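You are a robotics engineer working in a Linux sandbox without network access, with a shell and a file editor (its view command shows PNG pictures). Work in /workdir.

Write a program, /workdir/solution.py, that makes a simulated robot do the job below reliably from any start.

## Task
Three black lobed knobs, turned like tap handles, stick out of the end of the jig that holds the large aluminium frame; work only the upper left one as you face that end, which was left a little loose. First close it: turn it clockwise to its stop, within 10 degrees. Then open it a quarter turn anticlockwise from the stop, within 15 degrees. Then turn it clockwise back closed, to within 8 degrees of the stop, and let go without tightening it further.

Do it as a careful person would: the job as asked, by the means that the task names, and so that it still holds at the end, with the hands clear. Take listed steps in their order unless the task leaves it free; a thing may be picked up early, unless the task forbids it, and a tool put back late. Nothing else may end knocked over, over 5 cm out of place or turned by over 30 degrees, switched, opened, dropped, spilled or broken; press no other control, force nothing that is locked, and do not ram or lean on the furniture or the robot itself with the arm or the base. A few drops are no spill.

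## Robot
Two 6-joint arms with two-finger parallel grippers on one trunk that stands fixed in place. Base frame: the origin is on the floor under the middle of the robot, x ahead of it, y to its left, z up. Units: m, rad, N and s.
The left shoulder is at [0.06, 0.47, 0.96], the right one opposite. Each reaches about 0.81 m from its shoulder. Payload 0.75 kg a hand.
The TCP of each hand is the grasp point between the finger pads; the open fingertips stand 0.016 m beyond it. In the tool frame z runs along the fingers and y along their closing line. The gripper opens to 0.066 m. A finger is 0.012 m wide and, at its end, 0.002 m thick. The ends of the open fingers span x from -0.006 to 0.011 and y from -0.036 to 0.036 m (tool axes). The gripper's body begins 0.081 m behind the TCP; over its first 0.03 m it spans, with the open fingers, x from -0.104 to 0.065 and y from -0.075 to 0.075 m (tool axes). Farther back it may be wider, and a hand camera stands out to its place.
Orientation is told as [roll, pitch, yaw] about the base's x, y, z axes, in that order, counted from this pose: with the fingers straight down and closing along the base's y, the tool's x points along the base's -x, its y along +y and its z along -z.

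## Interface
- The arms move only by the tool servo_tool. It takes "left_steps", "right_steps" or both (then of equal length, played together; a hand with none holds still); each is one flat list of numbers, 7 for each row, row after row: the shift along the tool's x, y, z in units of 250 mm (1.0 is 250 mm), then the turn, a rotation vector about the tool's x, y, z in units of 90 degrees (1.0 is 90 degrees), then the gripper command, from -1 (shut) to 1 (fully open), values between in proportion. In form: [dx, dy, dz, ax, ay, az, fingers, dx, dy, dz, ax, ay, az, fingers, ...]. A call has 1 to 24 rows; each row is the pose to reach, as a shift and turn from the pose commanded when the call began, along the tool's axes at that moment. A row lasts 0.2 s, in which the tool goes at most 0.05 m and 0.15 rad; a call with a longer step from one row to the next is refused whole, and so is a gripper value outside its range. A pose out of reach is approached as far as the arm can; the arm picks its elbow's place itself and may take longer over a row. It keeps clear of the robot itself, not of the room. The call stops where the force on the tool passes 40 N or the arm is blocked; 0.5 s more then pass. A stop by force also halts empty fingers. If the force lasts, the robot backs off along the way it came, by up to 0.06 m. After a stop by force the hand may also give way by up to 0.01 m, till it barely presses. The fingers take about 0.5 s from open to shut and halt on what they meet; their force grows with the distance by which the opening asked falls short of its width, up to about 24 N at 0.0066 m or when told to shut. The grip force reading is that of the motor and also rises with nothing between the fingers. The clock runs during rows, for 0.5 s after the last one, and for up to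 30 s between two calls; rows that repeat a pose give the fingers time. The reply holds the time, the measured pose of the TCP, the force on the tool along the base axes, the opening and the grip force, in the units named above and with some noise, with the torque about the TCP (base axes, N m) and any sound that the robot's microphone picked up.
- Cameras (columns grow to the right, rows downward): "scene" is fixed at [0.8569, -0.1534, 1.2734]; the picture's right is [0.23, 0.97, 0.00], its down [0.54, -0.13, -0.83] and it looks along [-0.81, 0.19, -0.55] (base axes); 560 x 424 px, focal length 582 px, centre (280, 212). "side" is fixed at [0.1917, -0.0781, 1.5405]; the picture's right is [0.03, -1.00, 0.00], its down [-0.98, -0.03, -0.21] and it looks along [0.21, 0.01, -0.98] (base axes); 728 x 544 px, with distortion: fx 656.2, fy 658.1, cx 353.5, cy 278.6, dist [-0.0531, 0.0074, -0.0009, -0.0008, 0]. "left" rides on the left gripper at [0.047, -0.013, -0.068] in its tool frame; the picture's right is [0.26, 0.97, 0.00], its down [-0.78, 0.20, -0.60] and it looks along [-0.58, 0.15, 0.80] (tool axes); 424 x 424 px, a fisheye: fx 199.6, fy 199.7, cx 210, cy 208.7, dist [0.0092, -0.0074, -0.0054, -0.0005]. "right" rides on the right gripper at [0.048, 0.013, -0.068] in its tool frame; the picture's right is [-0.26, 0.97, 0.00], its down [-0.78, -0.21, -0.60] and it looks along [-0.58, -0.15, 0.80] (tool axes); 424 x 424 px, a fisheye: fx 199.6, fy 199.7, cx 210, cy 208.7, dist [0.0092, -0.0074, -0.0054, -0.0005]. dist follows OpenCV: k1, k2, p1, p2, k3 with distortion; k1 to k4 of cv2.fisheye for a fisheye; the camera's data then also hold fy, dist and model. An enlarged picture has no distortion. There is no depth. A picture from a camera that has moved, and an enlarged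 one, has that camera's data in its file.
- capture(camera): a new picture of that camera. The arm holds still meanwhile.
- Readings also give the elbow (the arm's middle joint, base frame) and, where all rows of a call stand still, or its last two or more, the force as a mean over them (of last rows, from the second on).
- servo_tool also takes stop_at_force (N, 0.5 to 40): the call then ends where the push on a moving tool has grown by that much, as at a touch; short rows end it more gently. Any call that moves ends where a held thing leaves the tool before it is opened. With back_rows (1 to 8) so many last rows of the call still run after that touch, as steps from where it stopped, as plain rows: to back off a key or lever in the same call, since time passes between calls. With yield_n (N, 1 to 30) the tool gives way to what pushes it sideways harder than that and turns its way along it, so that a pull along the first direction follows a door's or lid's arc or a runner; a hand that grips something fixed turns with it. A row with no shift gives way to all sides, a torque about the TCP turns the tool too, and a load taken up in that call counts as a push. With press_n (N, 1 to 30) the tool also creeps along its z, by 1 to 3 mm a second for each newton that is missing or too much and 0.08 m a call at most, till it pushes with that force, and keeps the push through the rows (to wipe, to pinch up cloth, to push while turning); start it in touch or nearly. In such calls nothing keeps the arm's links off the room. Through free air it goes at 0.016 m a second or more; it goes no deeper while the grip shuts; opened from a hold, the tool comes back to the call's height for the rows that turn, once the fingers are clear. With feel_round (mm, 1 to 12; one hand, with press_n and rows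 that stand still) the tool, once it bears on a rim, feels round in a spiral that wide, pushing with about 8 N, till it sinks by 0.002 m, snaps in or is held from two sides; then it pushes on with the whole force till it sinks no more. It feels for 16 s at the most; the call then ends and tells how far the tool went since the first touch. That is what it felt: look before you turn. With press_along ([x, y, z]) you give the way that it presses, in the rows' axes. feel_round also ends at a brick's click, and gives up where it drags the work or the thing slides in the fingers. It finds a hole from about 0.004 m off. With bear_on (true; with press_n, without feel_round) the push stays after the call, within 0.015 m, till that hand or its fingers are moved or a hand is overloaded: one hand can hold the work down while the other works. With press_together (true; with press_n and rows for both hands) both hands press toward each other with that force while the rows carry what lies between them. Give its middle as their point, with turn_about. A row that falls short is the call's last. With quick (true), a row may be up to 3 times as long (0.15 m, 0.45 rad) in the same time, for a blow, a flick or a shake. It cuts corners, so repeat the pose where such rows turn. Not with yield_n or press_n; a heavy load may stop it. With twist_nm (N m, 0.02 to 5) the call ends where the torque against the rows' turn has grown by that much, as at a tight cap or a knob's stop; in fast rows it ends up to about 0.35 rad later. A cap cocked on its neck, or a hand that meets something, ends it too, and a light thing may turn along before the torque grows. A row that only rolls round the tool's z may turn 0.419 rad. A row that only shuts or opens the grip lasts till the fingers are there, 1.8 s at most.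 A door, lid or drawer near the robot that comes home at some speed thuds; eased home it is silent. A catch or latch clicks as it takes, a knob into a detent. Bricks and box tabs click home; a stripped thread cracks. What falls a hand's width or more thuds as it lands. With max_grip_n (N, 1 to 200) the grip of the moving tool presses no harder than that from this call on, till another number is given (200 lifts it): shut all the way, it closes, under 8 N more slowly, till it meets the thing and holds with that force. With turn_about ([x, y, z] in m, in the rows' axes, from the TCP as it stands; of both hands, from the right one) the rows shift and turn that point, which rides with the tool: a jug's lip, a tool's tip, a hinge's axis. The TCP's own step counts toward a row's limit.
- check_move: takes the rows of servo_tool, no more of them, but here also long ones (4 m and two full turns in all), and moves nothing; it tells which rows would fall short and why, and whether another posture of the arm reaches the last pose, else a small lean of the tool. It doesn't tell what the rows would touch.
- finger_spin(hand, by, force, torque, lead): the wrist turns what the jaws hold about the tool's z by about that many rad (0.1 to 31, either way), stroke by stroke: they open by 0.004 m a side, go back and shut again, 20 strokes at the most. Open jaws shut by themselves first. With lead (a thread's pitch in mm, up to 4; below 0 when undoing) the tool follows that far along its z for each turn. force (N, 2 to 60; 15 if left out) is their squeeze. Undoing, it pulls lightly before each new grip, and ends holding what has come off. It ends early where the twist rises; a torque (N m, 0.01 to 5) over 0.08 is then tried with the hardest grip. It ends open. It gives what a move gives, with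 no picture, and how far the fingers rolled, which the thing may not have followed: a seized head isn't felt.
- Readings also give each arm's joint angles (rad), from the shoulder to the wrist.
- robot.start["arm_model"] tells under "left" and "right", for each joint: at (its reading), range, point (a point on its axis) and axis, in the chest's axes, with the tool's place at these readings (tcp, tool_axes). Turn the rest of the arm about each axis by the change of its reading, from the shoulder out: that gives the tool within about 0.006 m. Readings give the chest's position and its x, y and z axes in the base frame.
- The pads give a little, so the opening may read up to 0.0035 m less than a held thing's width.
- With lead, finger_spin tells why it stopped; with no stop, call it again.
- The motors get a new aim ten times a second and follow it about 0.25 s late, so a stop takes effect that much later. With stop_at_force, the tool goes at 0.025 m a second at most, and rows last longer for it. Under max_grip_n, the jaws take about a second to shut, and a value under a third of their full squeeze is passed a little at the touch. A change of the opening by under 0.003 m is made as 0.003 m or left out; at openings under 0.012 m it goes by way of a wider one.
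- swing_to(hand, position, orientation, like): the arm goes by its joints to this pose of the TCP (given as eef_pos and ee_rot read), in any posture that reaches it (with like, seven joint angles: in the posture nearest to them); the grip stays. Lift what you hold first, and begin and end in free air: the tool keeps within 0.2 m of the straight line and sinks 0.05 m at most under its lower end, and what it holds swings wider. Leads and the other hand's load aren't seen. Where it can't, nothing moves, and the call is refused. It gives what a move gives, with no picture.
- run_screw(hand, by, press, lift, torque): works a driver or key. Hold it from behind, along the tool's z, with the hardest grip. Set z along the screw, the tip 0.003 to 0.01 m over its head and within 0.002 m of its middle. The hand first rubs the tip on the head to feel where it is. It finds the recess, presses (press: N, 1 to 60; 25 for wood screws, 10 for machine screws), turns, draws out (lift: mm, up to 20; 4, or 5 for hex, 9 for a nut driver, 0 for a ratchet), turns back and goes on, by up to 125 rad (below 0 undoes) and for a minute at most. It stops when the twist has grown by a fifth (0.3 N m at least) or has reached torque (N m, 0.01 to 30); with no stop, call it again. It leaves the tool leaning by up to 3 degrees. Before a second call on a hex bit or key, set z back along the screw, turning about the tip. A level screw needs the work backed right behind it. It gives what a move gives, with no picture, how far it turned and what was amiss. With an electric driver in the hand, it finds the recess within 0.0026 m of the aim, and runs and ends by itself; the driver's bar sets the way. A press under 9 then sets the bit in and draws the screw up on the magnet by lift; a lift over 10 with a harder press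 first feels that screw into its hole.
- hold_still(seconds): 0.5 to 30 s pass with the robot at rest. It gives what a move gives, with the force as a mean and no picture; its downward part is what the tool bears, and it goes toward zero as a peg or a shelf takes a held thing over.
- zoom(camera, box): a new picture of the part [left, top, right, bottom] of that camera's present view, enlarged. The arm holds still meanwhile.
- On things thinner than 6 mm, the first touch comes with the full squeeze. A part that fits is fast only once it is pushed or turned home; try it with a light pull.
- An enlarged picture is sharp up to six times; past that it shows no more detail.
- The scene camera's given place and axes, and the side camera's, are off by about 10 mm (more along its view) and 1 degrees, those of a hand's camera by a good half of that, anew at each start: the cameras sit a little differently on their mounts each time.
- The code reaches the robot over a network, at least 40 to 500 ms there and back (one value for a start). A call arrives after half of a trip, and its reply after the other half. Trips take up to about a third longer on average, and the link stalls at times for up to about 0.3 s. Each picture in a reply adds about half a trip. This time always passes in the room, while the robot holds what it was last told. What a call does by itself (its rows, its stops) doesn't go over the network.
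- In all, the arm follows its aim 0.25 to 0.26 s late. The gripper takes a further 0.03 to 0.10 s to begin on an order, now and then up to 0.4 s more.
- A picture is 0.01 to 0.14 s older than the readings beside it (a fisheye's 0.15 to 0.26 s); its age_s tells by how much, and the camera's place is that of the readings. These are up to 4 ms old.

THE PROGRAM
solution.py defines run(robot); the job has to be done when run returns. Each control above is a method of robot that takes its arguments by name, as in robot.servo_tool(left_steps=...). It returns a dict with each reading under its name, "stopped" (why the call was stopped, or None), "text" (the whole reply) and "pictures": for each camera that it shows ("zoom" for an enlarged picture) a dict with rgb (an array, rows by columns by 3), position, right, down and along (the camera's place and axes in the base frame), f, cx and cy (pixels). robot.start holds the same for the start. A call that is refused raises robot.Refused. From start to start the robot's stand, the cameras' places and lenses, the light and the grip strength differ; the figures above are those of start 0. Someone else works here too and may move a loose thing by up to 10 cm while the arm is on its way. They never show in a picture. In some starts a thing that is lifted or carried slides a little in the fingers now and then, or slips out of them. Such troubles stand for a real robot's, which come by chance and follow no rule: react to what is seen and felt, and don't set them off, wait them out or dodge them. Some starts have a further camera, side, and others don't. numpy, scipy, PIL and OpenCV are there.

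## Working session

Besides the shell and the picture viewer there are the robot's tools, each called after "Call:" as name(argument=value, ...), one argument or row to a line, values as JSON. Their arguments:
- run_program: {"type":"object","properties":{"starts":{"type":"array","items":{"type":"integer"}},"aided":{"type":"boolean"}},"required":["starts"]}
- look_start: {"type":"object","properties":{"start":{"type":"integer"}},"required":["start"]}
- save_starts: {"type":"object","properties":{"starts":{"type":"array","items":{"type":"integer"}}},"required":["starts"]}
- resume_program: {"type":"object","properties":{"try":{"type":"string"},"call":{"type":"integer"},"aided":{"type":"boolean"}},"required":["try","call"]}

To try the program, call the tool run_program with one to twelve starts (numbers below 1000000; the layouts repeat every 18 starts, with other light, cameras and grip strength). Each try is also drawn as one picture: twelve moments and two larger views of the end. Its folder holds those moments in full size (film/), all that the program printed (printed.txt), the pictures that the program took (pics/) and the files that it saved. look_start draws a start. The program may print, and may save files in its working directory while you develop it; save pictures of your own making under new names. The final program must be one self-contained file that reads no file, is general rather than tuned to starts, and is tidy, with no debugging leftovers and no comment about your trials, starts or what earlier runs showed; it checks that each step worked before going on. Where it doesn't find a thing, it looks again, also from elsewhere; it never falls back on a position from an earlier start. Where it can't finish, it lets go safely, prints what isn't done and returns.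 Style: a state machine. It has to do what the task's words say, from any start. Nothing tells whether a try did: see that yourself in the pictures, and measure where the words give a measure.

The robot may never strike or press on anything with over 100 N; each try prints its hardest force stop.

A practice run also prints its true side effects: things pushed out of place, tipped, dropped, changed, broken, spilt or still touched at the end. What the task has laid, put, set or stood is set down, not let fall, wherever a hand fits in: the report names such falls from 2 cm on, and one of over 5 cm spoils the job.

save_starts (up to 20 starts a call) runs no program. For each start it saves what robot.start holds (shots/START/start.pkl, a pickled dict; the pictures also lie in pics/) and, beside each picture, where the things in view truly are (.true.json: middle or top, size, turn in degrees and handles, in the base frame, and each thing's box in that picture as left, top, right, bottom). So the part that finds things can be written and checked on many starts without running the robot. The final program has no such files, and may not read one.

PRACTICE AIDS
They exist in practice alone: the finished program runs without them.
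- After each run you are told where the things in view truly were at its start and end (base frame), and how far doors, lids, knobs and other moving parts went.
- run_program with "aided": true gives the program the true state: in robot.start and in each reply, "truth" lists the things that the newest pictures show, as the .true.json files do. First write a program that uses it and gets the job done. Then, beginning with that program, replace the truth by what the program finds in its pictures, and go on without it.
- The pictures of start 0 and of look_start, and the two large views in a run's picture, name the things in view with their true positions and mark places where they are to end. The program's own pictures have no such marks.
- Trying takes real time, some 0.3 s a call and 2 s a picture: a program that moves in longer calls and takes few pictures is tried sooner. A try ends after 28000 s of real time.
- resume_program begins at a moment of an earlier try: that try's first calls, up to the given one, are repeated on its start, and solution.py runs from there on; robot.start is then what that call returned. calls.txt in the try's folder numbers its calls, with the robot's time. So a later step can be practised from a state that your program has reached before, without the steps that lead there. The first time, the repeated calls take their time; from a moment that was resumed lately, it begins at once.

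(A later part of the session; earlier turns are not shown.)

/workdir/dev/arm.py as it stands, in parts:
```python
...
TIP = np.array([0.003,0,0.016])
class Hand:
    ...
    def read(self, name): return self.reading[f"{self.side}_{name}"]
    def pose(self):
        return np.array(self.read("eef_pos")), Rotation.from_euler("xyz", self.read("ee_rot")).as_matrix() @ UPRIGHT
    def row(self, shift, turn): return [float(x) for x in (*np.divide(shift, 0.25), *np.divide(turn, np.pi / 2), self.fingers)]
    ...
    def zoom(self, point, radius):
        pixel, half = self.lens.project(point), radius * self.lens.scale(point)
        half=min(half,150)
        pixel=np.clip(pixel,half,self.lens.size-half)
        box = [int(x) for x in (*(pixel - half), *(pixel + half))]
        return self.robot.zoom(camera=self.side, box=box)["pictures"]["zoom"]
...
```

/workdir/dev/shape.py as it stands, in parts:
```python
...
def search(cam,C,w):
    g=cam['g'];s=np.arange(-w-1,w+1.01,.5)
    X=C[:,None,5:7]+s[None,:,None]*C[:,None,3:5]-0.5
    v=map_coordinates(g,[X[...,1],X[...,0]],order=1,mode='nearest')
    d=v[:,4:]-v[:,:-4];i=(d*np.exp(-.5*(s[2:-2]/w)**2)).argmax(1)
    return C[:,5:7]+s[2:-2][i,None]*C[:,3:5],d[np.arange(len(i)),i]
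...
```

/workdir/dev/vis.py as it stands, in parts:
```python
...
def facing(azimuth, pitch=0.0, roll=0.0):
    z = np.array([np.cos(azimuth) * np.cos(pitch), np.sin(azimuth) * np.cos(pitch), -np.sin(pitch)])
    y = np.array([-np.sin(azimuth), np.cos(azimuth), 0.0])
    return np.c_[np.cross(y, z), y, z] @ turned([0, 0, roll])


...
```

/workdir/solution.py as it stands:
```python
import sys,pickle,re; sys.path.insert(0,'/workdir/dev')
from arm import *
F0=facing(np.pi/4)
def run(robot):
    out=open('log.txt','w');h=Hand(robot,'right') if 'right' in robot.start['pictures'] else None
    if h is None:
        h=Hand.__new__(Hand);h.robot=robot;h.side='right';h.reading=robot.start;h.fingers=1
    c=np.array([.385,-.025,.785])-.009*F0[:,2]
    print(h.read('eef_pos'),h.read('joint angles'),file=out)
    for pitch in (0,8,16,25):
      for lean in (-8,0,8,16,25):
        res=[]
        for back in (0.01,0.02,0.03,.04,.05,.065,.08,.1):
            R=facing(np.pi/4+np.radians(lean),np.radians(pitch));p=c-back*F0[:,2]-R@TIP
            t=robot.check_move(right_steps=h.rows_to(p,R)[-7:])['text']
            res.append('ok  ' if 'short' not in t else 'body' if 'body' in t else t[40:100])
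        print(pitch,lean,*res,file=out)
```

```bash
cd /workdir; cat runs/005_start1/solution.py | sed -n 18,80p; cat runs/005_start1/log.txt | cut -c1-260; echo; cat runs/006_start4/log.txt | cut -c1-260; ls runs/005_start1 runs/005_start1/pics | head -60
```

```text
    p,R=h.pose();h.move(np.r_[p[:2],c[2]+.25],R)
    R=facing(np.pi/4+.2,0.1);p=c-.1*F0[:,2]+[0.03,-0.03,.2]
    h.reading=robot.swing_to(hand='right',position=list(map(float,p)),orientation=list(map(float,Rotation.from_matrix(R@UPRIGHT).as_euler('xyz'))),like=[h.read('joint angles')[0],.3,0,2,0,-1,0]);st('swung');P(h.read('joint angles'))
    def place(back,pitch,roll,off=np.zeros(3)):
        az=np.arctan2(A[1,2],A[0,2]);el=-np.arcsin(A[2,2])
        for lean in (0,4,8,12,16,20,25):
            R=facing(az+np.radians(lean),el+pitch,roll);p=c-back*A[:,2]+R@off-R@TIP
            if h.reaches(p-.006*R[:,2],R): break
        h.move(p,R);st(f'place {back} lean {lean}')
    place(.07,.3,0);look(.04)
    place(.03,0,0);look(.015)
    az=np.arctan2(A[1,2],A[0,2]);F=facing(az)
    ph=np.arctan2(A[:,0]@F[:,1],A[:,0]@F[:,0]);k=np.round((ph-np.pi/2)/(np.pi/5));roll=ph-np.pi/2-k*np.pi/5
    off=np.array([0,.0025*(1 if k%2==0 else -1),0]);P('roll',np.degrees(roll),off)
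    for b in (.012,.008,.006,-.014):
        place(b,0,roll,off);look(.006)
    h.grip(-1);st('grip');look(.006)
    def turn(deg,per,**kw):
        _,ct,At=h.seen;n=int(np.ceil(abs(deg)/per));rows=[]
        for i in range(1,n+1):
            w=At[:,2]*np.radians(deg)*i/n;piv=ct+.012*At[:,2];rows+=h.row(piv-turned(w)@piv,w)
        h.servo(rows,**kw);st(f'turn {deg}')
    for i in range(4): turn(8,2)
    look(.006)
    for i in range(9):
        turn(3,1.5)
        if i%3==2: look(.006)
    for i in range(4): turn(-3,1.5)
    turn(-80,5);look(.006)
    turn(60,5,twist_nm=.2);look(.006)
    turn(40,2,twist_nm=.2);look(.006)
    h.grip(1);st('open');look(.006)
cal 0.9511137140657763
swung t 8.8 roll -0.9 now [315.0] Tz 0.08 F [-5.65  1.17  1.98] gap 0.0659 0.0 p [-196.8   -40.87  -99.47]  []
[0.799, 0.29, 0.0, 2.133, -0.271, -0.754, 0.183]
place 0.07 lean 0 t 11.7 roll -0.1 now [315.0] Tz -0.02 F [ -5.49  -2.79 -11.15] gap 0.0659 0.0 p [ -5.2   -4.24 -85.89]  []
   look 0.85 tool [-17.26  34.5   86.31] [-16.87   4.7 ] -30.8 base [ 4.42 30.14  1.64] ph -29.5
place 0.03 lean 0 t 14.0 roll -0.3 now [315.0] Tz 0.03 F [-9.6  -2.06 -8.9 ] gap 0.0659 0.0 p [  2.5   26.52 -43.11]  []
   look 0.88 tool [-0.23 -0.8  45.71] [ 0.3  -0.01] -29.2 base [ 2.73 29.21  2.52] ph -29.5
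roll -11.477436460977014 [ 0. -0.  0.]
place 0.012 lean 0 t 15.7 roll -11.2 now [315.0] Tz 0.15 F [ -8.84  -2.57 -12.37] gap 0.0659 0.0 p [ -1.9   28.14 -26.64]  []
   look 0.88 tool [ 4.66 -2.26 28.78] [ 0.39 -0.56] -18.6 base [ 2.54 27.46  2.25] ph -29.8
place 0.008 lean 0 t 17.3 roll -11.4 now [315.0] Tz 0.09 F [ -9.14  -3.24 -12.87] gap 0.0659 0.0 p [ -1.9   24.32 -21.41]  []
   look 0.87 tool [ 3.85  2.03 23.43] [0.55 0.04] -18.5 base [ 2.46 27.32  1.83] ph -29.9
place 0.006 lean 0 t 18.7 roll -11.8 now [315.0] Tz 0.05 F [-6.96 -1.75 -9.7 ] gap 0.0659 0.2 p [  0.5   23.05 -19.71]  []
   look 0.88 tool [ 1.04  2.57 21.83] [-0.45  0.13] -18.2 base [ 2.56 26.92  1.86] ph -29.9
place -0.014 lean 0 t 20.2 roll -11.6 now [315.0] Tz 0.08 F [ -8.82  -3.07 -14.29] gap 0.0659 0.1 p [-1.6  26.3  -0.76]  []
   look 0.84 tool [ 4.   -0.2   3.02] [-0.14  0.07] -18.5 base [ 2.33 25.52  2.27] ph -30.0
grip t 21.9 roll -11.6 now [315.0] Tz -0.00 F [-10.63  -3.38 -18.99] gap 0.0529 26.3 p [-1.4  26.3  -0.48]  []
   look 0.82 tool [ 3.95 -0.15  2.54] [ 0.03 -0.14] -18.5 base [ 2.48 25.55  2.06] ph -30.1
turn 8 t 23.7 roll -4.4 now [322.3] Tz -0.05 F [ -8.35   0.54 -13.8 ] gap 0.0529 25.7 p [-1.4  25.39 -0.55]  []
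turn 8 t 25.1 roll 3.7 now [330.3] Tz -0.02 F [ -8.55   1.95 -15.84] gap 0.0529 25.8 p [-1.3  24.68 -0.55]  []
turn 8 t 26.5 roll 11.7 now [338.3] Tz -0.01 F [ -9.34   3.   -18.56] gap 0.0529 25.9 p [-1.1  24.25 -0.55]  []
turn 8 t 27.9 roll 19.6 now [346.3] Tz 0.02 F [ -8.47   4.45 -16.69] gap 0.0529 25.5 p [-0.9  23.69 -0.55]  []
   look 0.78 tool [ 3.79 -0.25  2.68] [ 0.42 -0.09] -18.5 base [ 2.78 24.93  2.  ] ph 1.1
turn 3 t 29.4 roll 22.7 now [349.4] Tz -0.01 F [ -7.81   5.05 -18.01] gap 0.0529 26.2 p [-0.9  23.41 -0.55]  []
turn 3 t 30.4 roll 25.6 now [352.2] Tz -0.01 F [ -7.28   5.97 -18.89] gap 0.0529 25.9 p [-0.8  23.26 -0.55]  []
turn 3 t 31.4 roll 29.0 now [355.6] Tz 0.00 F [ -5.46   4.84 -13.17] gap 0.0529 25.9 p [-0.7  22.98 -0.55]  []
   look 0.80 tool [ 3.76 -0.22  2.66] [ 0.45 -0.05] -18.5 base [ 2.72 24.81  1.94] ph 10.4
turn 3 t 32.7 roll 31.7 now [358.3] Tz -0.00 F [ -6.79   6.48 -16.29] gap 0.0529 25.8 p [-0.6  22.84 -0.55]  []
turn 3 t 33.8 roll 33.4 now [360.0] Tz -0.34 F [ -9.42   7.11 -24.71] gap 0.0529 26.2 p [-0.4  22.7  -0.55]  []
turn 3 t 34.8 roll 34.6 now [360.0] Tz -0.81 F [ -9.62   4.65 -23.34] gap 0.0529 26.2 p [ 0.   23.05 -0.62]  []
   look 0.80 tool [ 3.32 -0.15  2.58] [0.42 0.07] -19.7 base [ 2.85 25.01  1.78] ph 14.9
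turn 3 t 36.1 roll 38.2 now [360.0] Tz -0.72 F [ -6.12   4.65 -12.49] gap 0.0529 25.9 p [ 1.1  23.76 -0.48]  []
turn 3 t 37.1 roll 40.9 now [360.0] Tz -0.74 F [ -6.05   5.87 -15.51] gap 0.0524 25.3 p [ 1.5  23.9  -0.48]  []
turn 3 t 38.1 roll 42.6 now [360.0] Tz -1.13 F [-3.32  4.53 -9.81] gap 0.0524 25.1 p [ 1.8  23.97 -0.69]  []
   look 0.80 tool [ 1.36 -0.19  2.57] [0.02 0.06] -27.8 base [ 2.98 24.96  1.79] ph 14.9
turn -3 t 39.4 roll 42.9 now [360.0] Tz -0.42 F [-2.9   4.57 -9.49] gap 0.0527 25.7 p [ 1.8  23.97 -0.69]  []
turn -3 t 40.5 roll 41.7 now [358.9] Tz 0.18 F [ -3.78   4.79 -10.17] gap 0.0527 25.4 p [ 1.8  24.04 -0.62]  []
turn -3 t 41.6 roll 39.0 now [356.2] Tz 0.15 F [ -4.05   4.98 -12.35] gap 0.0527 25.2 p [ 1.8  24.11 -0.55]  []
turn -3 t 42.6 roll 35.8 now [353.0] Tz 0.19 F [-3.87  3.94 -8.75] gap 0.0527 25.4 p [ 1.7  24.18 -0.62]  []
turn -80 t 46.4 roll -43.9 now [273.3] Tz 0.14 F [-5.03 -3.49 -9.11] gap 0.0527 25.5 p [ 1.5  26.45 -0.9 ]  []
   look 0.80 tool [ 1.13 -0.12  3.22] [-0.32 -0.25] 44.2 base [ 2.29 25.83  2.36] ph 0.2
turn 60 t 50.1 roll 14.2 now [331.7] Tz -0.07 F [ -6.69   2.   -13.58] gap 0.0527 26.0 p [ 1.3  24.82 -0.4 ]  []
   look 0.77 tool [ 1.2  -0.23  2.52] [-0.21 -0.45] -27.5 base [ 2.56 25.1   2.08] ph -13.2
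turn 40 t 54.4 roll 42.7 now [360.0] Tz 0.01 F [-0.4  -1.27 -5.13] gap 0.0527 25.8 p [ 1.8  23.9  -0.76] stopped in row 17 (right hand): the torque grew by the amount asked; the commanded pose is now the measured one ['stopped in row 17 (right hand): the torqu
   look 0.81 tool [ 1.09 -0.17  2.52] [ 0.01 -0.15] -27.8 base [ 2.75 24.72  1.69] ph 14.9
open t 56.2 roll 42.6 now [360.0] Tz -0.03 F [-0.32 -0.83 -1.91] gap 0.0656 0.1 p [ 2.2  23.97 -0.69]  []
   look 0.90 tool [0.73 0.08 2.38] [-0.08  0.03] -27.8 base [ 2.72 24.72  1.63] ph 14.9

cal 0.9489039110283544
swung t 8.8 roll -1.1 now [315.0] Tz -0.03 F [ 6.81 -4.14 14.03] gap 0.066 0.0 p [-185.3   -43.63  -98.98]  []
[0.798, 0.087, 0.0, 2.503, -0.236, -0.894, 0.131]
place 0.07 lean 0 t 11.6 roll -0.3 now [315.0] Tz -0.04 F [-9.08 -4.53 -8.21] gap 0.066 0.0 p [-18.6   -0.71 -82.36]  []
   look 0.92 tool [-12.14  -7.89  81.82] [-17.8   -1.87] -27.4 base [-7.86 -8.14 -0.3 ] ph -26.6
place 0.03 lean 25 t 14.6 roll 0.7 now [315.0] Tz -0.03 F [-11.25   2.93  -4.12] gap 0.066 0.1 p [ -9.3  -10.54 -44.25]  []
   look 0.75 tool [  2.73 -12.35  41.24] [  0.32 -24.53] -23.9 base [-8.03 -5.54 -1.42] ph -25.5
roll -7.470044275688102 [ 0. -0.  0.]
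place 0.012 lean 0 t 16.8 roll -7.3 now [315.0] Tz 0.02 F [-6.77 -3.85 -7.92] gap 0.066 0.1 p [ -7.6   -9.48 -31.16]  []
   look 0.84 tool [ 0.64  3.48 27.15] [-0.52 -0.54] -19.0 base [-7.22 -7.05 -3.89] ph -26.2
place 0.008 lean 0 t 18.1 roll -7.4 now [315.0] Tz 0.03 F [-5.51 -3.67 -6.82] gap 0.066 0.1 p [ -9.8   -8.41 -27.56]  []
   look 0.82 tool [ 3.2   3.23 23.69] [-0.38  0.06] -18.8 base [-7.01 -6.7  -3.65] ph -26.2
place 0.006 lean 0 t 19.4 roll -7.5 now [315.0] Tz 0.01 F [-9.7  -4.34 -6.29] gap 0.066 0.1 p [-12.1   -7.64 -24.94]  []
   look 0.82 tool [ 5.9   2.7  20.64] [0.14 0.2 ] -18.8 base [-6.8  -6.65 -3.98] ph -26.3
place -0.014 lean 0 t 20.8 roll -7.7 now [315.0] Tz 0.07 F [-10.92  -3.76  -9.89] gap 0.066 0.0 p [-12.    -6.58  -6.2 ]  []
   look 0.77 tool [5.98 1.24 1.98] [ 0.2  -0.31] -18.4 base [-6.02 -6.22 -3.9 ] ph -26.2
grip t 22.4 roll -7.7 now [315.1] Tz 0.06 F [ -9.26  -6.1  -11.61] gap 0.0532 26.2 p [-11.8   -5.16  -5.64]  []
   look 0.75 tool [ 5.65 -0.12  1.5 ] [ 0.19 -0.8 ] -18.3 base [-6.3  -6.08 -3.89] ph -25.9
turn 18 t 25.8 roll 9.9 now [315.1] Tz -0.02 F [-6.77  1.44 -2.46] gap 0.066 0.0 p [-10.5   -7.99  -5.07]  []
   look 0.79 tool [4.57 0.98 0.68] [ 0.31 -0.11] -35.9 base [-6.21 -6.27 -4.13] ph -26.0
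light t 29.5 roll 10.1 now [315.2] Tz -0.00 F [-7.16  2.24 -3.02] gap 0.0537 5.0 p [-10.2   -7.21  -4.86]  []
grip t 30.6 roll 10.1 now [315.2] Tz -0.02 F [-8.55 -2.24 -4.75] gap 0.0534 25.4 p [-10.2   -7.14  -4.79]  []
   look 0.72 tool [4.43 0.04 0.54] [ 0.36 -0.94] -36.1 base [-5.88 -6.35 -4.02] ph -26.0
turn 18 t 34.1 roll 27.9 now [315.2] Tz -0.03 F [-7.68  3.19 -3.14] gap 0.066 0.1 p [-10.7   -9.62  -5.  ]  []
   look 0.77 tool [5.64 0.39 0.69] [ 0.7  -0.53] -53.8 base [-5.95 -6.66 -3.94] ph -25.8
light t 37.7 roll 28.3 now [315.2] Tz -0.04 F [-8.19  5.33 -4.18] gap 0.0537 5.7 p [-10.4   -9.12  -4.93]  []
grip t 38.9 roll 28.3 now [315.2] Tz -0.03 F [-8.77  5.5  -3.85] gap 0.0534 25.6 p [-10.4   -9.12  -4.93]  []
   look 0.71 tool [5.15 0.01 0.84] [ 0.52 -0.89] -54.3 base [-5.93 -6.72 -3.74] ph -26.0
turn 18 t 42.5 roll 46.0 now [315.2] Tz -0.03 F [-6.43  6.49 -2.33] gap 0.066 0.1 p [ -9.5  -10.82  -5.07]  []
   look 0.80 tool [5.64 0.2  0.42] [ 1.14 -0.62] -71.9 base [-5.75 -6.65 -4.27] ph -25.9
light t 46.0 roll 46.4 now [315.2] Tz -0.02 F [-6.53  6.92 -3.35] gap 0.0537 5.9 p [ -9.7  -10.96  -5.07]  []
grip t 47.2 roll 46.4 now [315.2] Tz -0.04 F [-2.88  4.97 -3.07] gap 0.0534 25.8 p [ -9.7  -10.96  -5.07]  []
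   look 0.78 tool [5.93 0.1  0.39] [ 1.35 -0.44] -72.6 base [-5.71 -6.62 -4.26] ph -26.3
turn 24 t 53.2 roll 69.6 now [338.4] Tz -0.19 F [-3.35  8.81 -2.28] gap 0.0534 26.0 p [ -7.5  -12.52  -5.07]  []
turn 24 t 58.7 roll 91.3 now [360.0] Tz -0.03 F [-1.15  3.19 -1.5 ] gap 0.0534 26.1 p [ -4.8  -12.94  -5.21] stopped in row 24 (right hand): the torque grew by the amount asked; the commanded pose is now the measured one ['stopped in row 24 (right hand): the t
turn 24 t 59.9 roll 91.3 now [360.0] Tz -0.09 F [-1.46  3.07 -3.12] gap 0.0534 25.6 p [ -4.8  -12.94  -5.21] stopped in row 4 (right hand): the torque grew by the amount asked; the commanded pose is now the measured one ['stopped in row 4 (right hand): the tor
turn 24 t 61.1 roll 91.3 now [360.0] Tz -0.12 F [-1.26  3.54 -2.4 ] gap 0.0534 25.8 p [ -4.8  -12.87  -5.14] stopped in row 4 (right hand): the torque grew by the amount asked; the commanded pose is now the measured one ['stopped in row 4 (right hand): the tor
   look 0.80 tool [5.99 0.08 0.48] [ 1.07 -0.45] -144.6 base [-5.04 -6.92 -4.34] ph -53.3
open t 63.2 roll 91.4 now [360.0] Tz -0.03 F [-1.17  1.89 -1.41] gap 0.066 0.1 p [ -4.9  -12.94  -5.07]  []
place 0.02 lean 8 t 64.6 roll 89.8 now [360.0] Tz -0.01 F [  2.01 -11.45   7.87] gap 0.066 0.1 p [  5.3  -10.39 -40.99]  []
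   look 0.90 tool [-1.08 11.24 38.02] [-8.55  0.46] -142.9 base [-6.67 -7.67 -3.28] ph -53.3
runs/005_start1:
calls.txt
film
film.png
log.pkl
log.txt
pics
printed.txt
solution.py

runs/005_start1/pics:
000_left.json
000_left.png
000_right.json
000_right.png
000_scene.json
000_scene.png
000_side.json
000_side.png
002_zoom.json
002_zoom.png
004_zoom.json
004_zoom.png
011_zoom.json
011_zoom.png
014_zoom.json
014_zoom.png
017_zoom.json
017_zoom.png
021_zoom.json
021_zoom.png
024_zoom.json
024_zoom.png
027_zoom.json
027_zoom.png
029_zoom.json
029_zoom.png
035_zoom.json
035_zoom.png
040_zoom.json
040_zoom.png
045_zoom.json
045_zoom.png
049_zoom.json
049_zoom.png
057_zoom.json
057_zoom.png
059_zoom.json
059_zoom.png
062_zoom.json
062_zoom.png
064_zoom.json
064_zoom.png
```

View /workdir/start0/pics/000_scene.png

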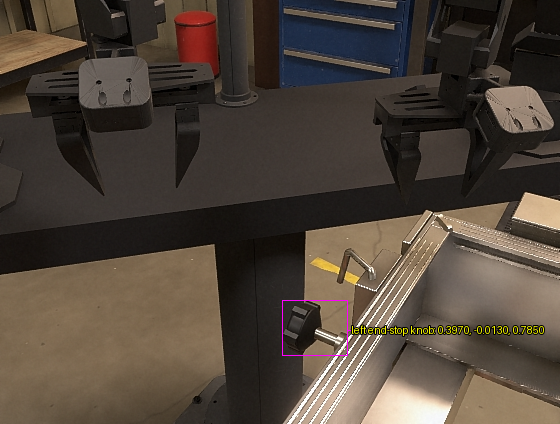

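View /workdir/start0/pics/000_side.png

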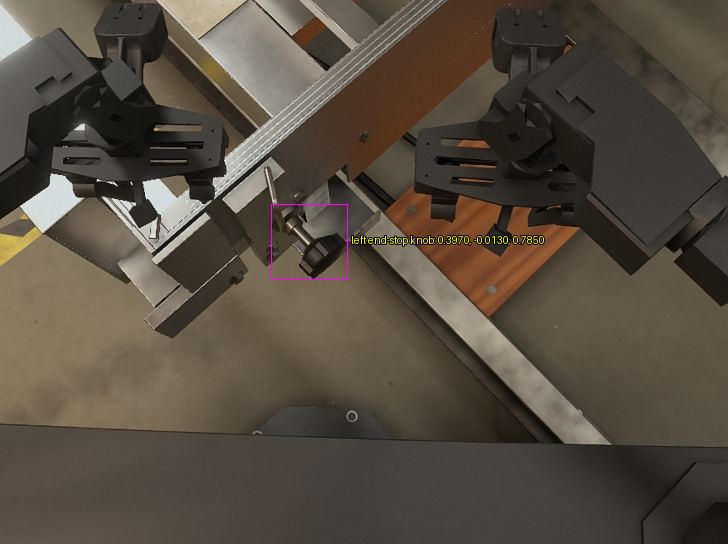

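View /workdir/start0/pics/000_right.png

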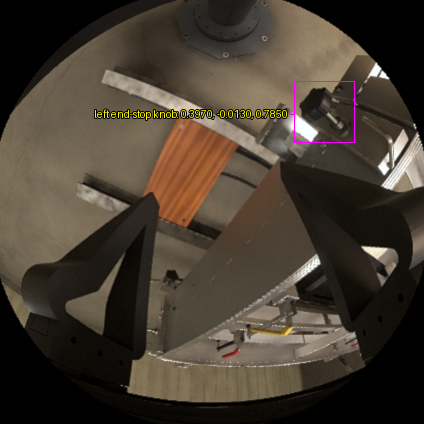

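```bash
cd /workdir; cat runs/009_start4/log.txt | cut -c1-200; python3 -c "
import pickle
s=pickle.load(open('shots/0/start.pkl','rb'));print(s.keys());m=s['arm_model']['right'];print(m)
print({k:(v if k!='rgb' else v.shape) for k,v in s['pictures']['right'].items()})
"; cat runs/005_start1/pics/011_zoom.json; cat runs/005_start1/calls.txt | head -30 | cut -c1-200; cat dev/t1.txt | head -70 | cut -c1-200
```

```text
[0.321, -0.0901, 0.8038] [1.094, 0.681, 0.0, 2.33, 0.318, -1.169, -0.047]
0 -8 body body body body body body body body
0 0 body body body body body body body body
0 8 body body body body body body body body
0 16 body body body body body body body body
0 25 body body body body body body body body
8 -8 body body body body body body body body
8 0 body body body body body body body body
8 8 ok   body body body body body body body
8 16 ok   ok   ok   ok   body body body body
8 25 ok   ok   ok   ok   ok   ok   ok   body
16 -8 ok   ok   body body body body body body
16 0 ok   ok   ok   ok   body body body body
16 8 ok   ok   ok   ok   ok   ok   body body
16 16 ok   ok   ok   ok   ok   ok   ok   ok  
16 25 ok   ok   ok   ok   ok   ok   ok   ok  
25 -8 ok   ok   ok   ok   ok   ok   ok   ok  
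25 0 ok   ok   ok   ok   ok   ok   ok   ok  
25 8 ok   ok   ok   ok   ok   ok   ok   ok  
25 16 ok   ok   ok   ok   ok   ok   ok   ok  
25 25 ok   ok   ok   ok   ok   ok   ok   ok  
dict_keys(['stopped', 'text', 'time_s', 'left_eef_pos', 'left_ee_rot', 'left_ft_force', 'left_wrist_torque', 'left_finger_gap', 'left_grasp_force', 'left_joint angles', 'left_elbow', 'right_eef_pos', 'right_ee_rot', 'right_ft_force', 'right_wrist_torque', 'right_finger_gap', 'right_grasp_force', 'right_joint angles', 'right_elbow', 'chest position', 'chest axes', 'pictures', 'arm_model'])
{'at': [0.73653, 0.24365, 0.0, 1.44007, -0.00087, 1.46904, 0.73478], 'range': [[-3.05433, 3.05433], [-1.81514, 1.22173], [0.0, 0.0], [0.03491, 3.10669], [-3.05433, 3.05433], [-1.8326, 2.19911], [-3.05433, 3.05433]], 'point': [[0.06, -0.47, -0.048], [0.06, -0.47, 0.0], [0.06, -0.47, 0.0], [0.1564, -0.3826, 0.2768], [0.3036, -0.2491, 0.2542], [0.3772, -0.1823, 0.243], [0.3764, -0.1832, 0.1382]], 'axis': [[0.0, 0.0, 1.0], [-0.6718, 0.7408, 0.0], [0.0, 0.0, 0.0], [-0.6718, 0.7408, 0.0], [0.736, 0.6675, -0.1127], [-0.6718, 0.7407, -0.0008], [-0.0077, -0.008, -0.9999]], 'slides': [False, False, False, False, False, False, False], 'tcp': [0.3758, -0.1839, 0.0432], 'tool_axes': [[-1.0, -0.0011, 0.0069], [-0.0011, 1.0, -0.008], [-0.0069, -0.008, -0.9999]]}
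{'position': array([ 0.3288, -0.1713,  1.0716]), 'right': array([ 0.2557,  0.9667, -0.0093]), 'down': array([ 0.78  , -0.2005,  0.5929]), 'along': array([ 0.5712, -0.1589, -0.8053]), 'f': 199.6, 'cx': 210.0, 'cy': 208.7, 'fy': 199.7, 'dist': array([ 0.0092, -0.0074, -0.0054, -0.0005]), 'model': 'fisheye', 'age_s': 0.203, 'rgb': (424, 424, 3)}
{"position": [0.3269, -0.0717, 0.7655], "right": [-0.6278, 0.7399, 0.2413], "down": [-0.0955, -0.381, 0.9197], "along": [0.7725, 0.5544, 0.3098], "f": 355.9, "cx": 163.0, "cy": 326.8, "age_s": 0.208}1 1.4 s servo_tool
2 1.5 s zoom
3 3.0 s servo_tool
4 3.1 s zoom
5 5.3 s servo_tool
6 8.8 s swing_to
7 8.8 s check_move
8 11.7 s servo_tool
9 11.8 s zoom
10 12.4 s check_move
11 14.0 s servo_tool
12 14.1 s zoom
13 14.5 s check_move
14 15.7 s servo_tool
15 15.8 s zoom
16 16.2 s check_move
17 17.3 s servo_tool
18 17.4 s zoom
19 17.7 s check_move
20 18.7 s servo_tool
21 18.8 s zoom
22 19.2 s check_move
23 20.2 s servo_tool
24 20.3 s zoom
25 21.9 s servo_tool
26 22.0 s zoom
27 23.7 s servo_tool
28 25.1 s servo_tool
29 26.5 s servo_tool
30 27.9 s servo_tool
0 scene                  0.82 0.81 pos [-3.   7.8  5.9] tilt [-1. -0.] ph 44.6 0.2s
0 side                   0.95 0.92 pos [ -7.3  -3.9 -11.5] tilt [ 0.7 -0.1] ph 44.9 0.2s
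0 (0, 75, 0.12, 0)       0.80 0.83 pos [-0.  -1.6 -1.5] tilt [-0.3  1.4] ph 44.3 0.3s
0 (10, 20, 0.085, 0)     0.95 0.90 pos [ 0.6 -0.8 -1.5] tilt [-0.3  0.4] ph 43.4 0.3s
0 (5, 10, 0.065, 0)      0.93 0.89 pos [ 0.4 -0.8 -1.3] tilt [1.1 0.2] ph 43.4 0.3s
0 (0, 0, 0.047, 0)       0.90 0.81 pos [ 0.6 -0.9 -1.5] tilt [ 0.5 -0.3] ph 43.4 0.3s
0 (0, 0, 0.047, 60)      0.85 0.80 pos [ 0.4 -0.6 -1.5] tilt [ 0.5 -0.8] ph 43.5 0.3s
0 (0, 0, 0.047, 120)     0.86 0.81 pos [ 0.5 -0.6 -1.5] tilt [ 0.5 -0.8] ph 43.5 0.3s
0 (0, 0, 0.047, -60)     0.86 0.81 pos [ 0.5 -0.6 -1.5] tilt [ 0.6 -0.8] ph 43.5 0.3s
0 (0, 0, 0.047, -120)    0.87 0.82 pos [ 0.5 -0.6 -1.4] tilt [ 0.5 -0.8] ph 43.5 0.4s
1 scene                  0.73 0.73 pos [ 2.3 11.6  2.3] tilt [-1.  -0.9] ph 45.4 0.2s
1 side                   0.93 0.91 pos [ -7.3 -17.9  -4.6] tilt [ 0.2 -1.1] ph 44.4 0.3s
1 (0, 75, 0.12, 0)       0.80 0.81 pos [ 0.9 -9.3  1.5] tilt [0.1 2.5] ph 40.4 0.3s
1 (10, 20, 0.085, 0)     0.72 0.77 pos [ 7.4 25.5 -2.5] tilt [2.6 4.6] ph 41.3 0.3s
1 (5, 10, 0.065, 0)      0.69 0.71 pos [ 5.2 28.  -0.5] tilt [0.9 3.3] ph 42.2 0.4s
1 (0, 0, 0.047, 0)       0.57 0.52 pos [ 4.  28.8  3.9] tilt [-2.9  3.3] ph 42.3 0.3s
1 (0, 0, 0.047, 60)      0.54 0.75 pos [ 4.3 28.7  1.3] tilt [0.2 4.4] ph 42.1 0.4s
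1 (0, 0, 0.047, 120)     0.62 0.79 pos [ 4.8 29.5  0.7] tilt [0.7 5.1] ph 42.2 0.4s
1 (0, 0, 0.047, -60)     0.67 0.73 pos [ 4.7 28.9  0.7] tilt [1.2 4.8] ph 42.1 0.4s
1 (0, 0, 0.047, -120)    0.50 0.83 pos [ 4.4 28.3  0.7] tilt [0.3 4.3] ph 42.3 0.3s
2 scene                  0.86 0.85 pos [ -8.2 -22.8  -8.7] tilt [0.  0.5] ph 44.9 0.2s
2 side                   0.98 0.87 pos [-1.  -5.7  4.1] tilt [ 2.1 -0.7] ph 44.3 0.2s
2 (0, 75, 0.12, 0)       0.82 0.82 pos [-2.9  1.7 -3.1] tilt [ 0.2 -2.3] ph 47.9 0.3s
2 (10, 20, 0.085, 0)     0.89 0.89 pos [  0.3 -19.1   1.6] tilt [ 0.7 -3.2] ph 46.9 0.3s
2 (5, 10, 0.065, 0)      0.87 0.87 pos [  1.2 -19.5   0.6] tilt [ 0.2 -3.7] ph 46.8 0.3s
2 (0, 0, 0.047, 0)       0.70 0.75 pos [  1.4 -19.2   0.4] tilt [ 1.1 -3.1] ph 46.9 0.3s
2 (0, 0, 0.047, 60)      0.67 0.85 pos [  1.5 -19.2   0.3] tilt [ 0.1 -3. ] ph 46.8 0.3s
2 (0, 0, 0.047, 120)     0.74 0.83 pos [  1.7 -19.3   0.3] tilt [ 0.1 -2.9] ph 46.8 0.3s
2 (0, 0, 0.047, -60)     0.74 0.86 pos [  1.3 -19.1   1.1] tilt [ 0.6 -3.3] ph 46.9 0.3s
2 (0, 0, 0.047, -120)    0.59 0.81 pos [  1.5 -19.2   0.8] tilt [ 0.4 -2.2] ph 47.3 0.3s
3 scene                  0.68 0.73 pos [-4.6  7.5  3.3] tilt [-1.3 -1.1] ph 44.9 0.2s
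3 side                   0.97 0.92 pos [  4.4  11.5 -12.9] tilt [1.4 0.2] ph 45.7 0.2s
3 (0, 75, 0.12, 0)       0.84 0.82 pos [-1.   0.6 -2.3] tilt [ 0.1 -2.8] ph 46.4 0.4s
3 (10, 20, 0.085, 0)     0.92 0.89 pos [ 2.7 -9.   1. ] tilt [ 1.5 -2. ] ph 47.0 0.3s
3 (5, 10, 0.065, 0)      0.94 0.86 pos [ 2.9 -9.5  0.7] tilt [-0.7 -1.7] ph 47.1 0.4s
3 (0, 0, 0.047, 0)       0.86 0.82 pos [ 3.  -9.  -0.1] tilt [ 1.  -1.9] ph 47.5 0.4s
3 (0, 0, 0.047, 60)      0.89 0.83 pos [ 3.  -9.2  0.7] tilt [-0.2 -1.4] ph 47.0 0.3s
3 (0, 0, 0.047, 120)     0.86 0.84 pos [ 2.9 -9.4  0.4] tilt [ 0.2 -1.2] ph 47.1 0.3s
3 (0, 0, 0.047, -60)     0.86 0.82 pos [ 2.6 -8.3  0.8] tilt [ 0.9 -1.8] ph 47.3 0.4s
3 (0, 0, 0.047, -120)    0.80 0.84 pos [ 2.6 -9.6  0.8] tilt [ 0.2 -1.5] ph 47.3 0.4s
4 scene                  0.83 0.83 pos [-10.9 -19.8 -19.3] tilt [ 1.3 -0.4] ph 44.4 0.2s
4 side                   0.96 0.86 pos [4.  4.6 0.3] tilt [ 0.9 -1. ] ph 46.1 0.2s
4 (0, 75, 0.12, 0)       0.82 0.81 pos [-2.5  8.1  4.4] tilt [-2.1 -1.6] ph 46.8 0.4s
4 (10, 20, 0.085, 0)     0.87 0.89 pos [-7.6 -5.9 -0.1] tilt [-1.5 -1.9] ph 46.1 0.3s
4 (5, 10, 0.065, 0)      0.91 0.87 pos [-7.  -6.8 -2.6] tilt [-1.7 -1.7] ph 45.7 0.4s
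4 (0, 0, 0.047, 0)       0.81 0.80 pos [-6.6 -7.2 -3.7] tilt [-2.  -2.5] ph 45.9 0.4s
4 (0, 0, 0.047, 60)      0.82 0.81 pos [-6.5 -7.2 -4. ] tilt [-1.6 -2.9] ph 46.0 0.4s
4 (0, 0, 0.047, 120)     0.82 0.81 pos [-6.6 -7.2 -4. ] tilt [-1.7 -2.6] ph 45.9 0.4s
4 (0, 0, 0.047, -60)     0.81 0.81 pos [-6.6 -7.1 -4.1] tilt [-1.7 -2.6] ph 45.8 0.4s
4 (0, 0, 0.047, -120)    0.80 0.81 pos [-6.6 -7.1 -4.1] tilt [-1.7 -2.6] ph 45.8 0.4s
5 scene                  0.91 0.88 pos [-19.6  -6.7   0.3] tilt [ 0.  -0.9] ph 46.4 0.2s
5 side                   0.98 0.87 pos [-13.4   5.2  13. ] tilt [-1.8  0.6] ph 44.7 0.2s
5 (0, 75, 0.12, 0)       0.86 0.84 pos [-2.4  4.2  4.2] tilt [-1.6  3.6] ph 45.3 0.4s
5 (10, 20, 0.085, 0)     0.91 0.88 pos [-8.5 -7.9 -2.6] tilt [-2.2 -0. ] ph 42.0 0.4s
5 (5, 10, 0.065, 0)      0.92 0.86 pos [ -9.3 -10.6  -4.4] tilt [-0.5 -2.3] ph 41.6 0.4s
5 (0, 0, 0.047, 0)       0.75 0.80 pos [ -8.3 -11.2  -6.1] tilt [-1.6 -2.6] ph 41.2 0.4s
5 (0, 0, 0.047, 60)      0.81 0.80 pos [ -8.7 -11.1  -5.7] tilt [-2.2 -1.8] ph 40.9 0.4s
5 (0, 0, 0.047, 120)     0.75 0.74 pos [ -8.6 -10.9  -5.3] tilt [-1.2 -2.5] ph 40.8 0.4s
5 (0, 0, 0.047, -60)     0.73 0.77 pos [ -8.5 -11.4  -6. ] tilt [-1.2 -2.6] ph 41.2 0.3s
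5 (0, 0, 0.047, -120)    0.63 0.82 pos [ -8.8 -11.2  -5.5] tilt [-1.7 -1.2] ph 41.2 0.4s
6 scene                  0.66 0.74 pos [7.8 5.1 9.7] tilt [ 0.2 -0.3] ph 45.2 0.2s
6 side                   0.93 0.86 pos [ 4.3  7.9 -1. ] tilt [ 0.3 -0.3] ph 45.5 0.2s
6 (0, 75, 0.12, 0)       0.79 0.82 pos [-4.8  7.7  3.7] tilt [-1.9 -2.2] ph 47.4 0.3s
6 (10, 20, 0.085, 0)     0.92 0.91 pos [-8.3 -7.6 -0.1] tilt [-0.4 -1.5] ph 47.2 0.3s
6 (5, 10, 0.065, 0)      0.89 0.87 pos [-7.5 -8.5 -2.4] tilt [-1.8 -2.4] ph 47.3 0.3s
6 (0, 0, 0.047, 0)       0.80 0.79 pos [-6.6 -9.8 -4.2] tilt [-1.1 -2.5] ph 46.8 0.3s
6 (0, 0, 0.047, 60)      0.86 0.79 pos [-7.  -8.6 -4.5] tilt [-1.7 -1.9] ph 46.9 0.4s
6 (0, 0, 0.047, 120)     0.77 0.75 pos [-7.7 -9.5 -4. ] tilt [-2.  -2.6] ph 46.8 0.3s
6 (0, 0, 0.047, -60)     0.86 0.84 pos [-7.3 -9.6 -4.1] tilt [-1.1 -2.6] ph 46.9 0.3s
6 (0, 0, 0.047, -120)    0.83 0.85 pos [-7.6 -9.7 -4. ] tilt [-1.4 -2.9] ph 46.8 0.3s
```

View /workdir/runs/006_start4/film.png

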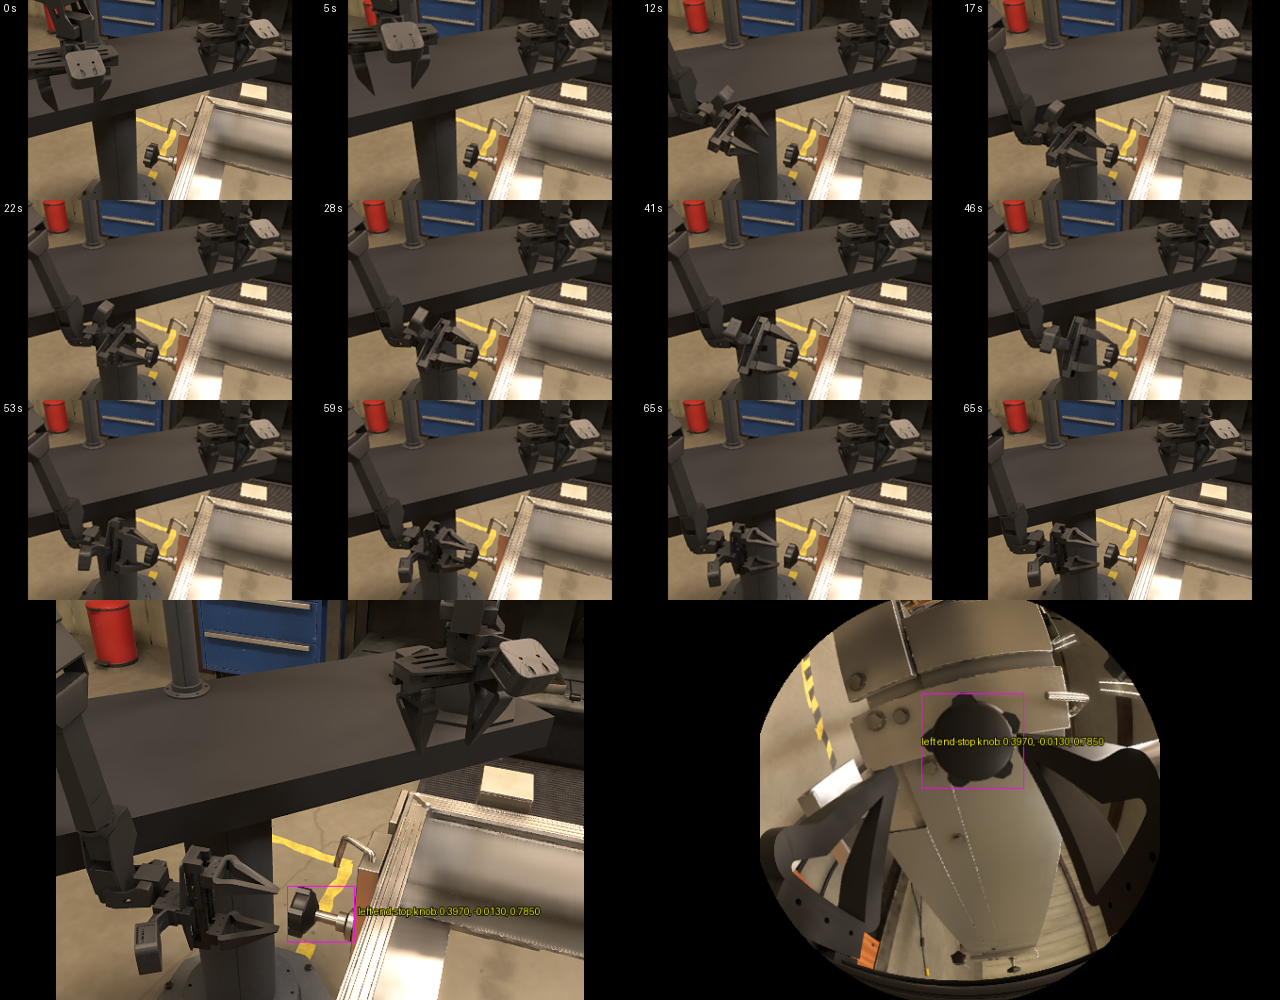

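```bash
cd /workdir; cat > solution.py <<'EOF'
import sys,pickle,re; sys.path.insert(0,'/workdir/dev')
from arm import *
F0=facing(np.pi/4)
def run(robot):
    out=open('log.txt','w')
    h=Hand.__new__(Hand);h.robot=robot;h.side='right';h.reading=robot.start;h.fingers=1
    c=np.array([.385,-.025,.785])-.009*F0[:,2]
    p0,R0=h.pose()
    print(p0,h.read('joint angles'),file=out)
    first=True
    for dy,dz in ((0,0),(-.04,0),(.03,0),(0,.015),(0,-.015)):
     for pitch in (-4,0,4,8,16,25) if (dy,dz)==(0,0) else (0,8):
      for lean,roll in ((0,0),(0,50),(0,-50),(8,0),(16,0),(25,0)) if (dy,dz)==(0,0) else ((0,0),(8,0)):
        R=facing(np.pi/4+np.radians(lean),np.radians(pitch),np.radians(roll));rows=[];xs=[]
        for k in range(24):
            p=c-R@TIP+[.03-.005*k,dy,dz];xs.append((p-.2*R[:,2]))
            rows+=h.row(R0.T@(p-p0),Rotation.from_matrix(R0.T@R).as_rotvec())
        t=robot.check_move(right_steps=rows)['text']
        if first: print(t,file=out);first=False
        m=re.search(r'rows? (\d+)',t)
        k=int(m.group(1))-1 if m else None
        print(dy,dz,'pitch',pitch,'lean',lean,'roll',roll,'first bad dx',None if k is None else (round(.03-.005*k,3),xs[k].round(3)),'' if 'body' in t else t[:150],file=out,flush=True)
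EOF
```

```text
(no output)
```

Call:
resume_program(
  try="005_start1",
  call=8,
  aided=true,
)

```text
start 1: the program ran to its end; ended at 17 s after 52 calls; force stops 0; side effects: none; picture: runs/010_start1/film.png
truly, at the start (base frame, m): left end-stop knob middle [0.468, 0.058, 0.785], turned to 315.0 degrees (shut 0.0, open 360.0)
truly, at the end (base frame, m): left end-stop knob middle [0.468, 0.058, 0.785], turned to 315.0 degrees (shut 0.0, open 360.0)
truly, parts that move: left end-stop knob turns from 0 (shut) to 360 (open) degrees: 315 at the start, 315 to 315 on the way, 315 at the end
```

```bash
cd /workdir; cat runs/010_start1/log.txt | cut -c1-400
```

```text
[ 0.3908 -0.0253  0.7899] [1.007, 0.791, 0.0, 1.969, 0.276, -0.894, -0.11]
right hand would fall short: row 8, 9, 10, 11, 12, 13, 14, 15, 16, 17, 18, 19, 20, 21, 22, 23, 24 (row 8: the arm would meet the robot's body; short by 0.004 m and 0.0 rad; no clear posture reaches the last pose from here; it does with the tool turned by [-0.035, -0.035, 0.524] rad about the base axes)
0 0 pitch -4 lean 0 roll 0 first bad dx (-0.005, array([ 0.221, -0.184,  0.773])) 
0 0 pitch -4 lean 0 roll 50 first bad dx (-0.01, array([ 0.218, -0.185,  0.772])) 
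0 0 pitch -4 lean 0 roll -50 first bad dx (-0.005, array([ 0.22 , -0.182,  0.772])) 
0 0 pitch -4 lean 8 roll 0 first bad dx (-0.03, array([ 0.219, -0.204,  0.773])) 
0 0 pitch -4 lean 16 roll 0 first bad dx (-0.055, array([ 0.219, -0.22 ,  0.773])) 
0 0 pitch -4 lean 25 roll 0 first bad dx (-0.085, array([ 0.22 , -0.234,  0.773])) 
0 0 pitch 0 lean 0 roll 0 first bad dx (-0.015, array([ 0.211, -0.184,  0.788])) 
0 0 pitch 0 lean 0 roll 50 first bad dx (-0.015, array([ 0.213, -0.186,  0.787])) 
0 0 pitch 0 lean 0 roll -50 first bad dx (-0.01, array([ 0.214, -0.182,  0.787])) 
0 0 pitch 0 lean 8 roll 0 first bad dx (-0.035, array([ 0.214, -0.204,  0.788])) 
0 0 pitch 0 lean 16 roll 0 first bad dx (-0.06, array([ 0.214, -0.22 ,  0.788])) 
0 0 pitch 0 lean 25 roll 0 first bad dx None every row is in reach
0 0 pitch 4 lean 0 roll 0 first bad dx (-0.025, array([ 0.201, -0.184,  0.803])) 
0 0 pitch 4 lean 0 roll 50 first bad dx (-0.025, array([ 0.203, -0.185,  0.802])) 
0 0 pitch 4 lean 0 roll -50 first bad dx (-0.025, array([ 0.2  , -0.182,  0.802])) 
0 0 pitch 4 lean 8 roll 0 first bad dx (-0.05, array([ 0.199, -0.203,  0.803])) 
0 0 pitch 4 lean 16 roll 0 first bad dx (-0.075, array([ 0.199, -0.22 ,  0.803])) 
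0 0 pitch 4 lean 25 roll 0 first bad dx None every row is in reach
0 0 pitch 8 lean 0 roll 0 first bad dx (-0.025, array([ 0.203, -0.182,  0.818])) 
0 0 pitch 8 lean 0 roll 50 first bad dx (-0.03, array([ 0.199, -0.184,  0.817])) 
0 0 pitch 8 lean 0 roll -50 first bad dx (-0.025, array([ 0.201, -0.181,  0.817])) 
0 0 pitch 8 lean 8 roll 0 first bad dx (-0.05, array([ 0.2  , -0.202,  0.818])) 
0 0 pitch 8 lean 16 roll 0 first bad dx (-0.075, array([ 0.2  , -0.218,  0.818])) 
0 0 pitch 8 lean 25 roll 0 first bad dx None every row is in reach
0 0 pitch 16 lean 0 roll 0 first bad dx (-0.035, array([ 0.197, -0.178,  0.847])) 
0 0 pitch 16 lean 0 roll 50 first bad dx (-0.035, array([ 0.199, -0.179,  0.846])) 
0 0 pitch 16 lean 0 roll -50 first bad dx (-0.035, array([ 0.196, -0.176,  0.846])) 
0 0 pitch 16 lean 8 roll 0 first bad dx (-0.06, array([ 0.194, -0.197,  0.847])) 
0 0 pitch 16 lean 16 roll 0 first bad dx (-0.08, array([ 0.198, -0.212,  0.847])) 
0 0 pitch 16 lean 25 roll 0 first bad dx None every row is in reach
0 0 pitch 25 lean 0 roll 0 first bad dx (-0.075, array([ 0.166, -0.169,  0.879])) 
0 0 pitch 25 lean 0 roll 50 first bad dx None every row is in reach
0 0 pitch 25 lean 0 roll -50 first bad dx (-0.075, array([ 0.164, -0.168,  0.878])) 
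0 0 pitch 25 lean 8 roll 0 first bad dx (-0.08, array([ 0.182, -0.187,  0.879])) 
0 0 pitch 25 lean 16 roll 0 first bad dx None every row is in reach
0 0 pitch 25 lean 25 roll 0 first bad dx None every row is in reach
-0.04 0 pitch 0 lean 0 roll 0 first bad dx (-0.015, array([ 0.211, -0.224,  0.788])) 
-0.04 0 pitch 0 lean 8 roll 0 first bad dx (-0.04, array([ 0.209, -0.244,  0.788])) 
-0.04 0 pitch 8 lean 0 roll 0 first bad dx (-0.03, array([ 0.198, -0.222,  0.818])) 
-0.04 0 pitch 8 lean 8 roll 0 first bad dx (-0.05, array([ 0.2  , -0.242,  0.818])) 
0.03 0 pitch 0 lean 0 roll 0 first bad dx (-0.01, array([ 0.216, -0.154,  0.788])) 
0.03 0 pitch 0 lean 8 roll 0 first bad dx (-0.035, array([ 0.214, -0.174,  0.788])) 
0.03 0 pitch 8 lean 0 roll 0 first bad dx (-0.025, array([ 0.203, -0.152,  0.818])) 
0.03 0 pitch 8 lean 8 roll 0 first bad dx (-0.05, array([ 0.2  , -0.172,  0.818])) 
0 0.015 pitch 0 lean 0 roll 0 first bad dx (-0.025, array([ 0.201, -0.184,  0.803])) 
0 0.015 pitch 0 lean 8 roll 0 first bad dx (-0.05, array([ 0.199, -0.204,  0.803])) 
0 0.015 pitch 8 lean 0 roll 0 first bad dx (-0.03, array([ 0.198, -0.182,  0.833])) 
0 0.015 pitch 8 lean 8 roll 0 first bad dx (-0.05, array([ 0.2  , -0.202,  0.833])) 
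0 -0.015 pitch 0 lean 0 roll 0 first bad dx (-0.005, array([ 0.221, -0.184,  0.773])) 
0 -0.015 pitch 0 lean 8 roll 0 first bad dx (-0.03, array([ 0.219, -0.204,  0.773])) 
0 -0.015 pitch 8 lean 0 roll 0 first bad dx (-0.025, array([ 0.203, -0.182,  0.803])) 
0 -0.015 pitch 8 lean 8 roll 0 first bad dx (-0.05, array([ 0.2  , -0.202,  0.803])) 
```

```bash
cd /workdir; python3 -c "
import pickle,glob,numpy as np
np.set_printoptions(precision=3,suppress=True)
S=[pickle.load(open(f,'rb')) for f in glob.glob('shots/*/start.pkl')]
for k in ('left_eef_pos','right_eef_pos','right_ee_rot','left_ee_rot'):
    a=np.array([s[k] for s in S]);print(k,a.min(0),a.max(0))
print(sum('side' in s['pictures'] for s in S),len(S))
a=np.array([s['pictures']['scene']['position'] for s in S]);print(a.min(0),a.max(0))
a=np.array([s['pictures']['side']['position'] for s in S if 'side' in s['pictures']]);print(a.min(0),a.max(0))
print({(c,s['pictures'][c]['rgb'].shape,s['pictures'][c].get('model')) for s in S for c in s['pictures']})
"; python3 -c "
from PIL import Image;import glob
for f in sorted(glob.glob('/workdir/runs/005_start1/pics/*zoom.png'))[:5]: print(Image.open(f).size)"; cat dev/mont.py; cat dev/detv.py
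```

```text
left_eef_pos [0.324 0.059 0.913] [0.453 0.29  1.019]
right_eef_pos [ 0.323 -0.356  0.909] [ 0.498 -0.089  1.02 ]
right_ee_rot [-0.011  0.005  0.   ] [-0.002  0.012  0.004]
left_ee_rot [ 0.005  0.006 -0.004] [0.012 0.012 0.002]
58 58
[-0.023 -0.491  1.2  ] [1.167 0.394 1.496]
[ 0.084 -0.231  1.47 ] [0.653 0.174 1.926]
{('right', (424, 424, 3), 'fisheye'), ('scene', (424, 560, 3), None), ('side', (544, 728, 3), 'radial'), ('left', (424, 424, 3), 'fisheye')}
(424, 424)
(424, 424)
(424, 424)
(424, 424)
(424, 424)
import sys,pickle,numpy as np
from PIL import Image
def mont(ims,out,n=4,S=424):
    im=Image.new('RGB',(S*n,S*((len(ims)+n-1)//n)))
    for k,i in enumerate(ims):
        if i is None: continue
        i=Image.fromarray(i);s=S/max(i.size);im.paste(i.resize((int(i.size[0]*s),int(i.size[1]*s))),((k%n)*S,(k//n)*S))
    im.save(out)
if __name__=='__main__':
    L=pickle.load(open(sys.argv[1]+'/log.pkl','rb'))
    ims=[]
    for l in L: ims+= [l['full']['rgb'],l['zoom']['rgb'] if l['zoom'] else None]
    mont(ims,'/workdir/pics/a.png',6,320)
from det import *
import pickle,json,glob
from mont import mont
np.set_printoptions(precision=2,suppress=True)
R=pickle.load(open('det.pkl','rb'));ims=[]
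def crop(x):
    v=View(pickle.load(open(f'../shots/{x[0]}/start.pkl','rb'))['pictures'][x[1]]);U=knob_outline(v,x[7],x[8],.003)[1]
    im=cv2.resize((255*(v.rgb/255.)**.6).astype('uint8'),None,fx=4,fy=4,interpolation=cv2.INTER_CUBIC)
    for u in U: cv2.circle(im,(int(u[0]*4),int(u[1]*4)),2,(0,255,0),-1)
    c=(U.mean(0)*4).astype(int);h=int(x[9]*.06*4);im=np.pad(im,((h,h),(h,h),(0,0)))[c[1]:c[1]+2*h,c[0]:c[0]+2*h]
    im=cv2.resize(im,(230,230));cv2.putText(im,'%d %s %.2f'%(x[0],x[1],x[3]),(3,18),0,.55,(255,255,0),2);return im
ok=lambda x:x[4]<.06 and x[5]<20
F=sorted([x for r in R for x in r if not ok(x)],key=lambda x:-x[3])
F=F[:8]+[x for x in F[8:] if x[1]!='right'][:6]
for x in F[:3]: print(x[0],x[1],x[7],x[8][:,2])
M=[x for r in R for x in r if x[6]<.04 and x[1]=='scene' and not any(ok(y) for y in r if y[1]=='scene')][:14]
mont([crop(x) for x in F+M],'../pics/a.png',7,230)
```

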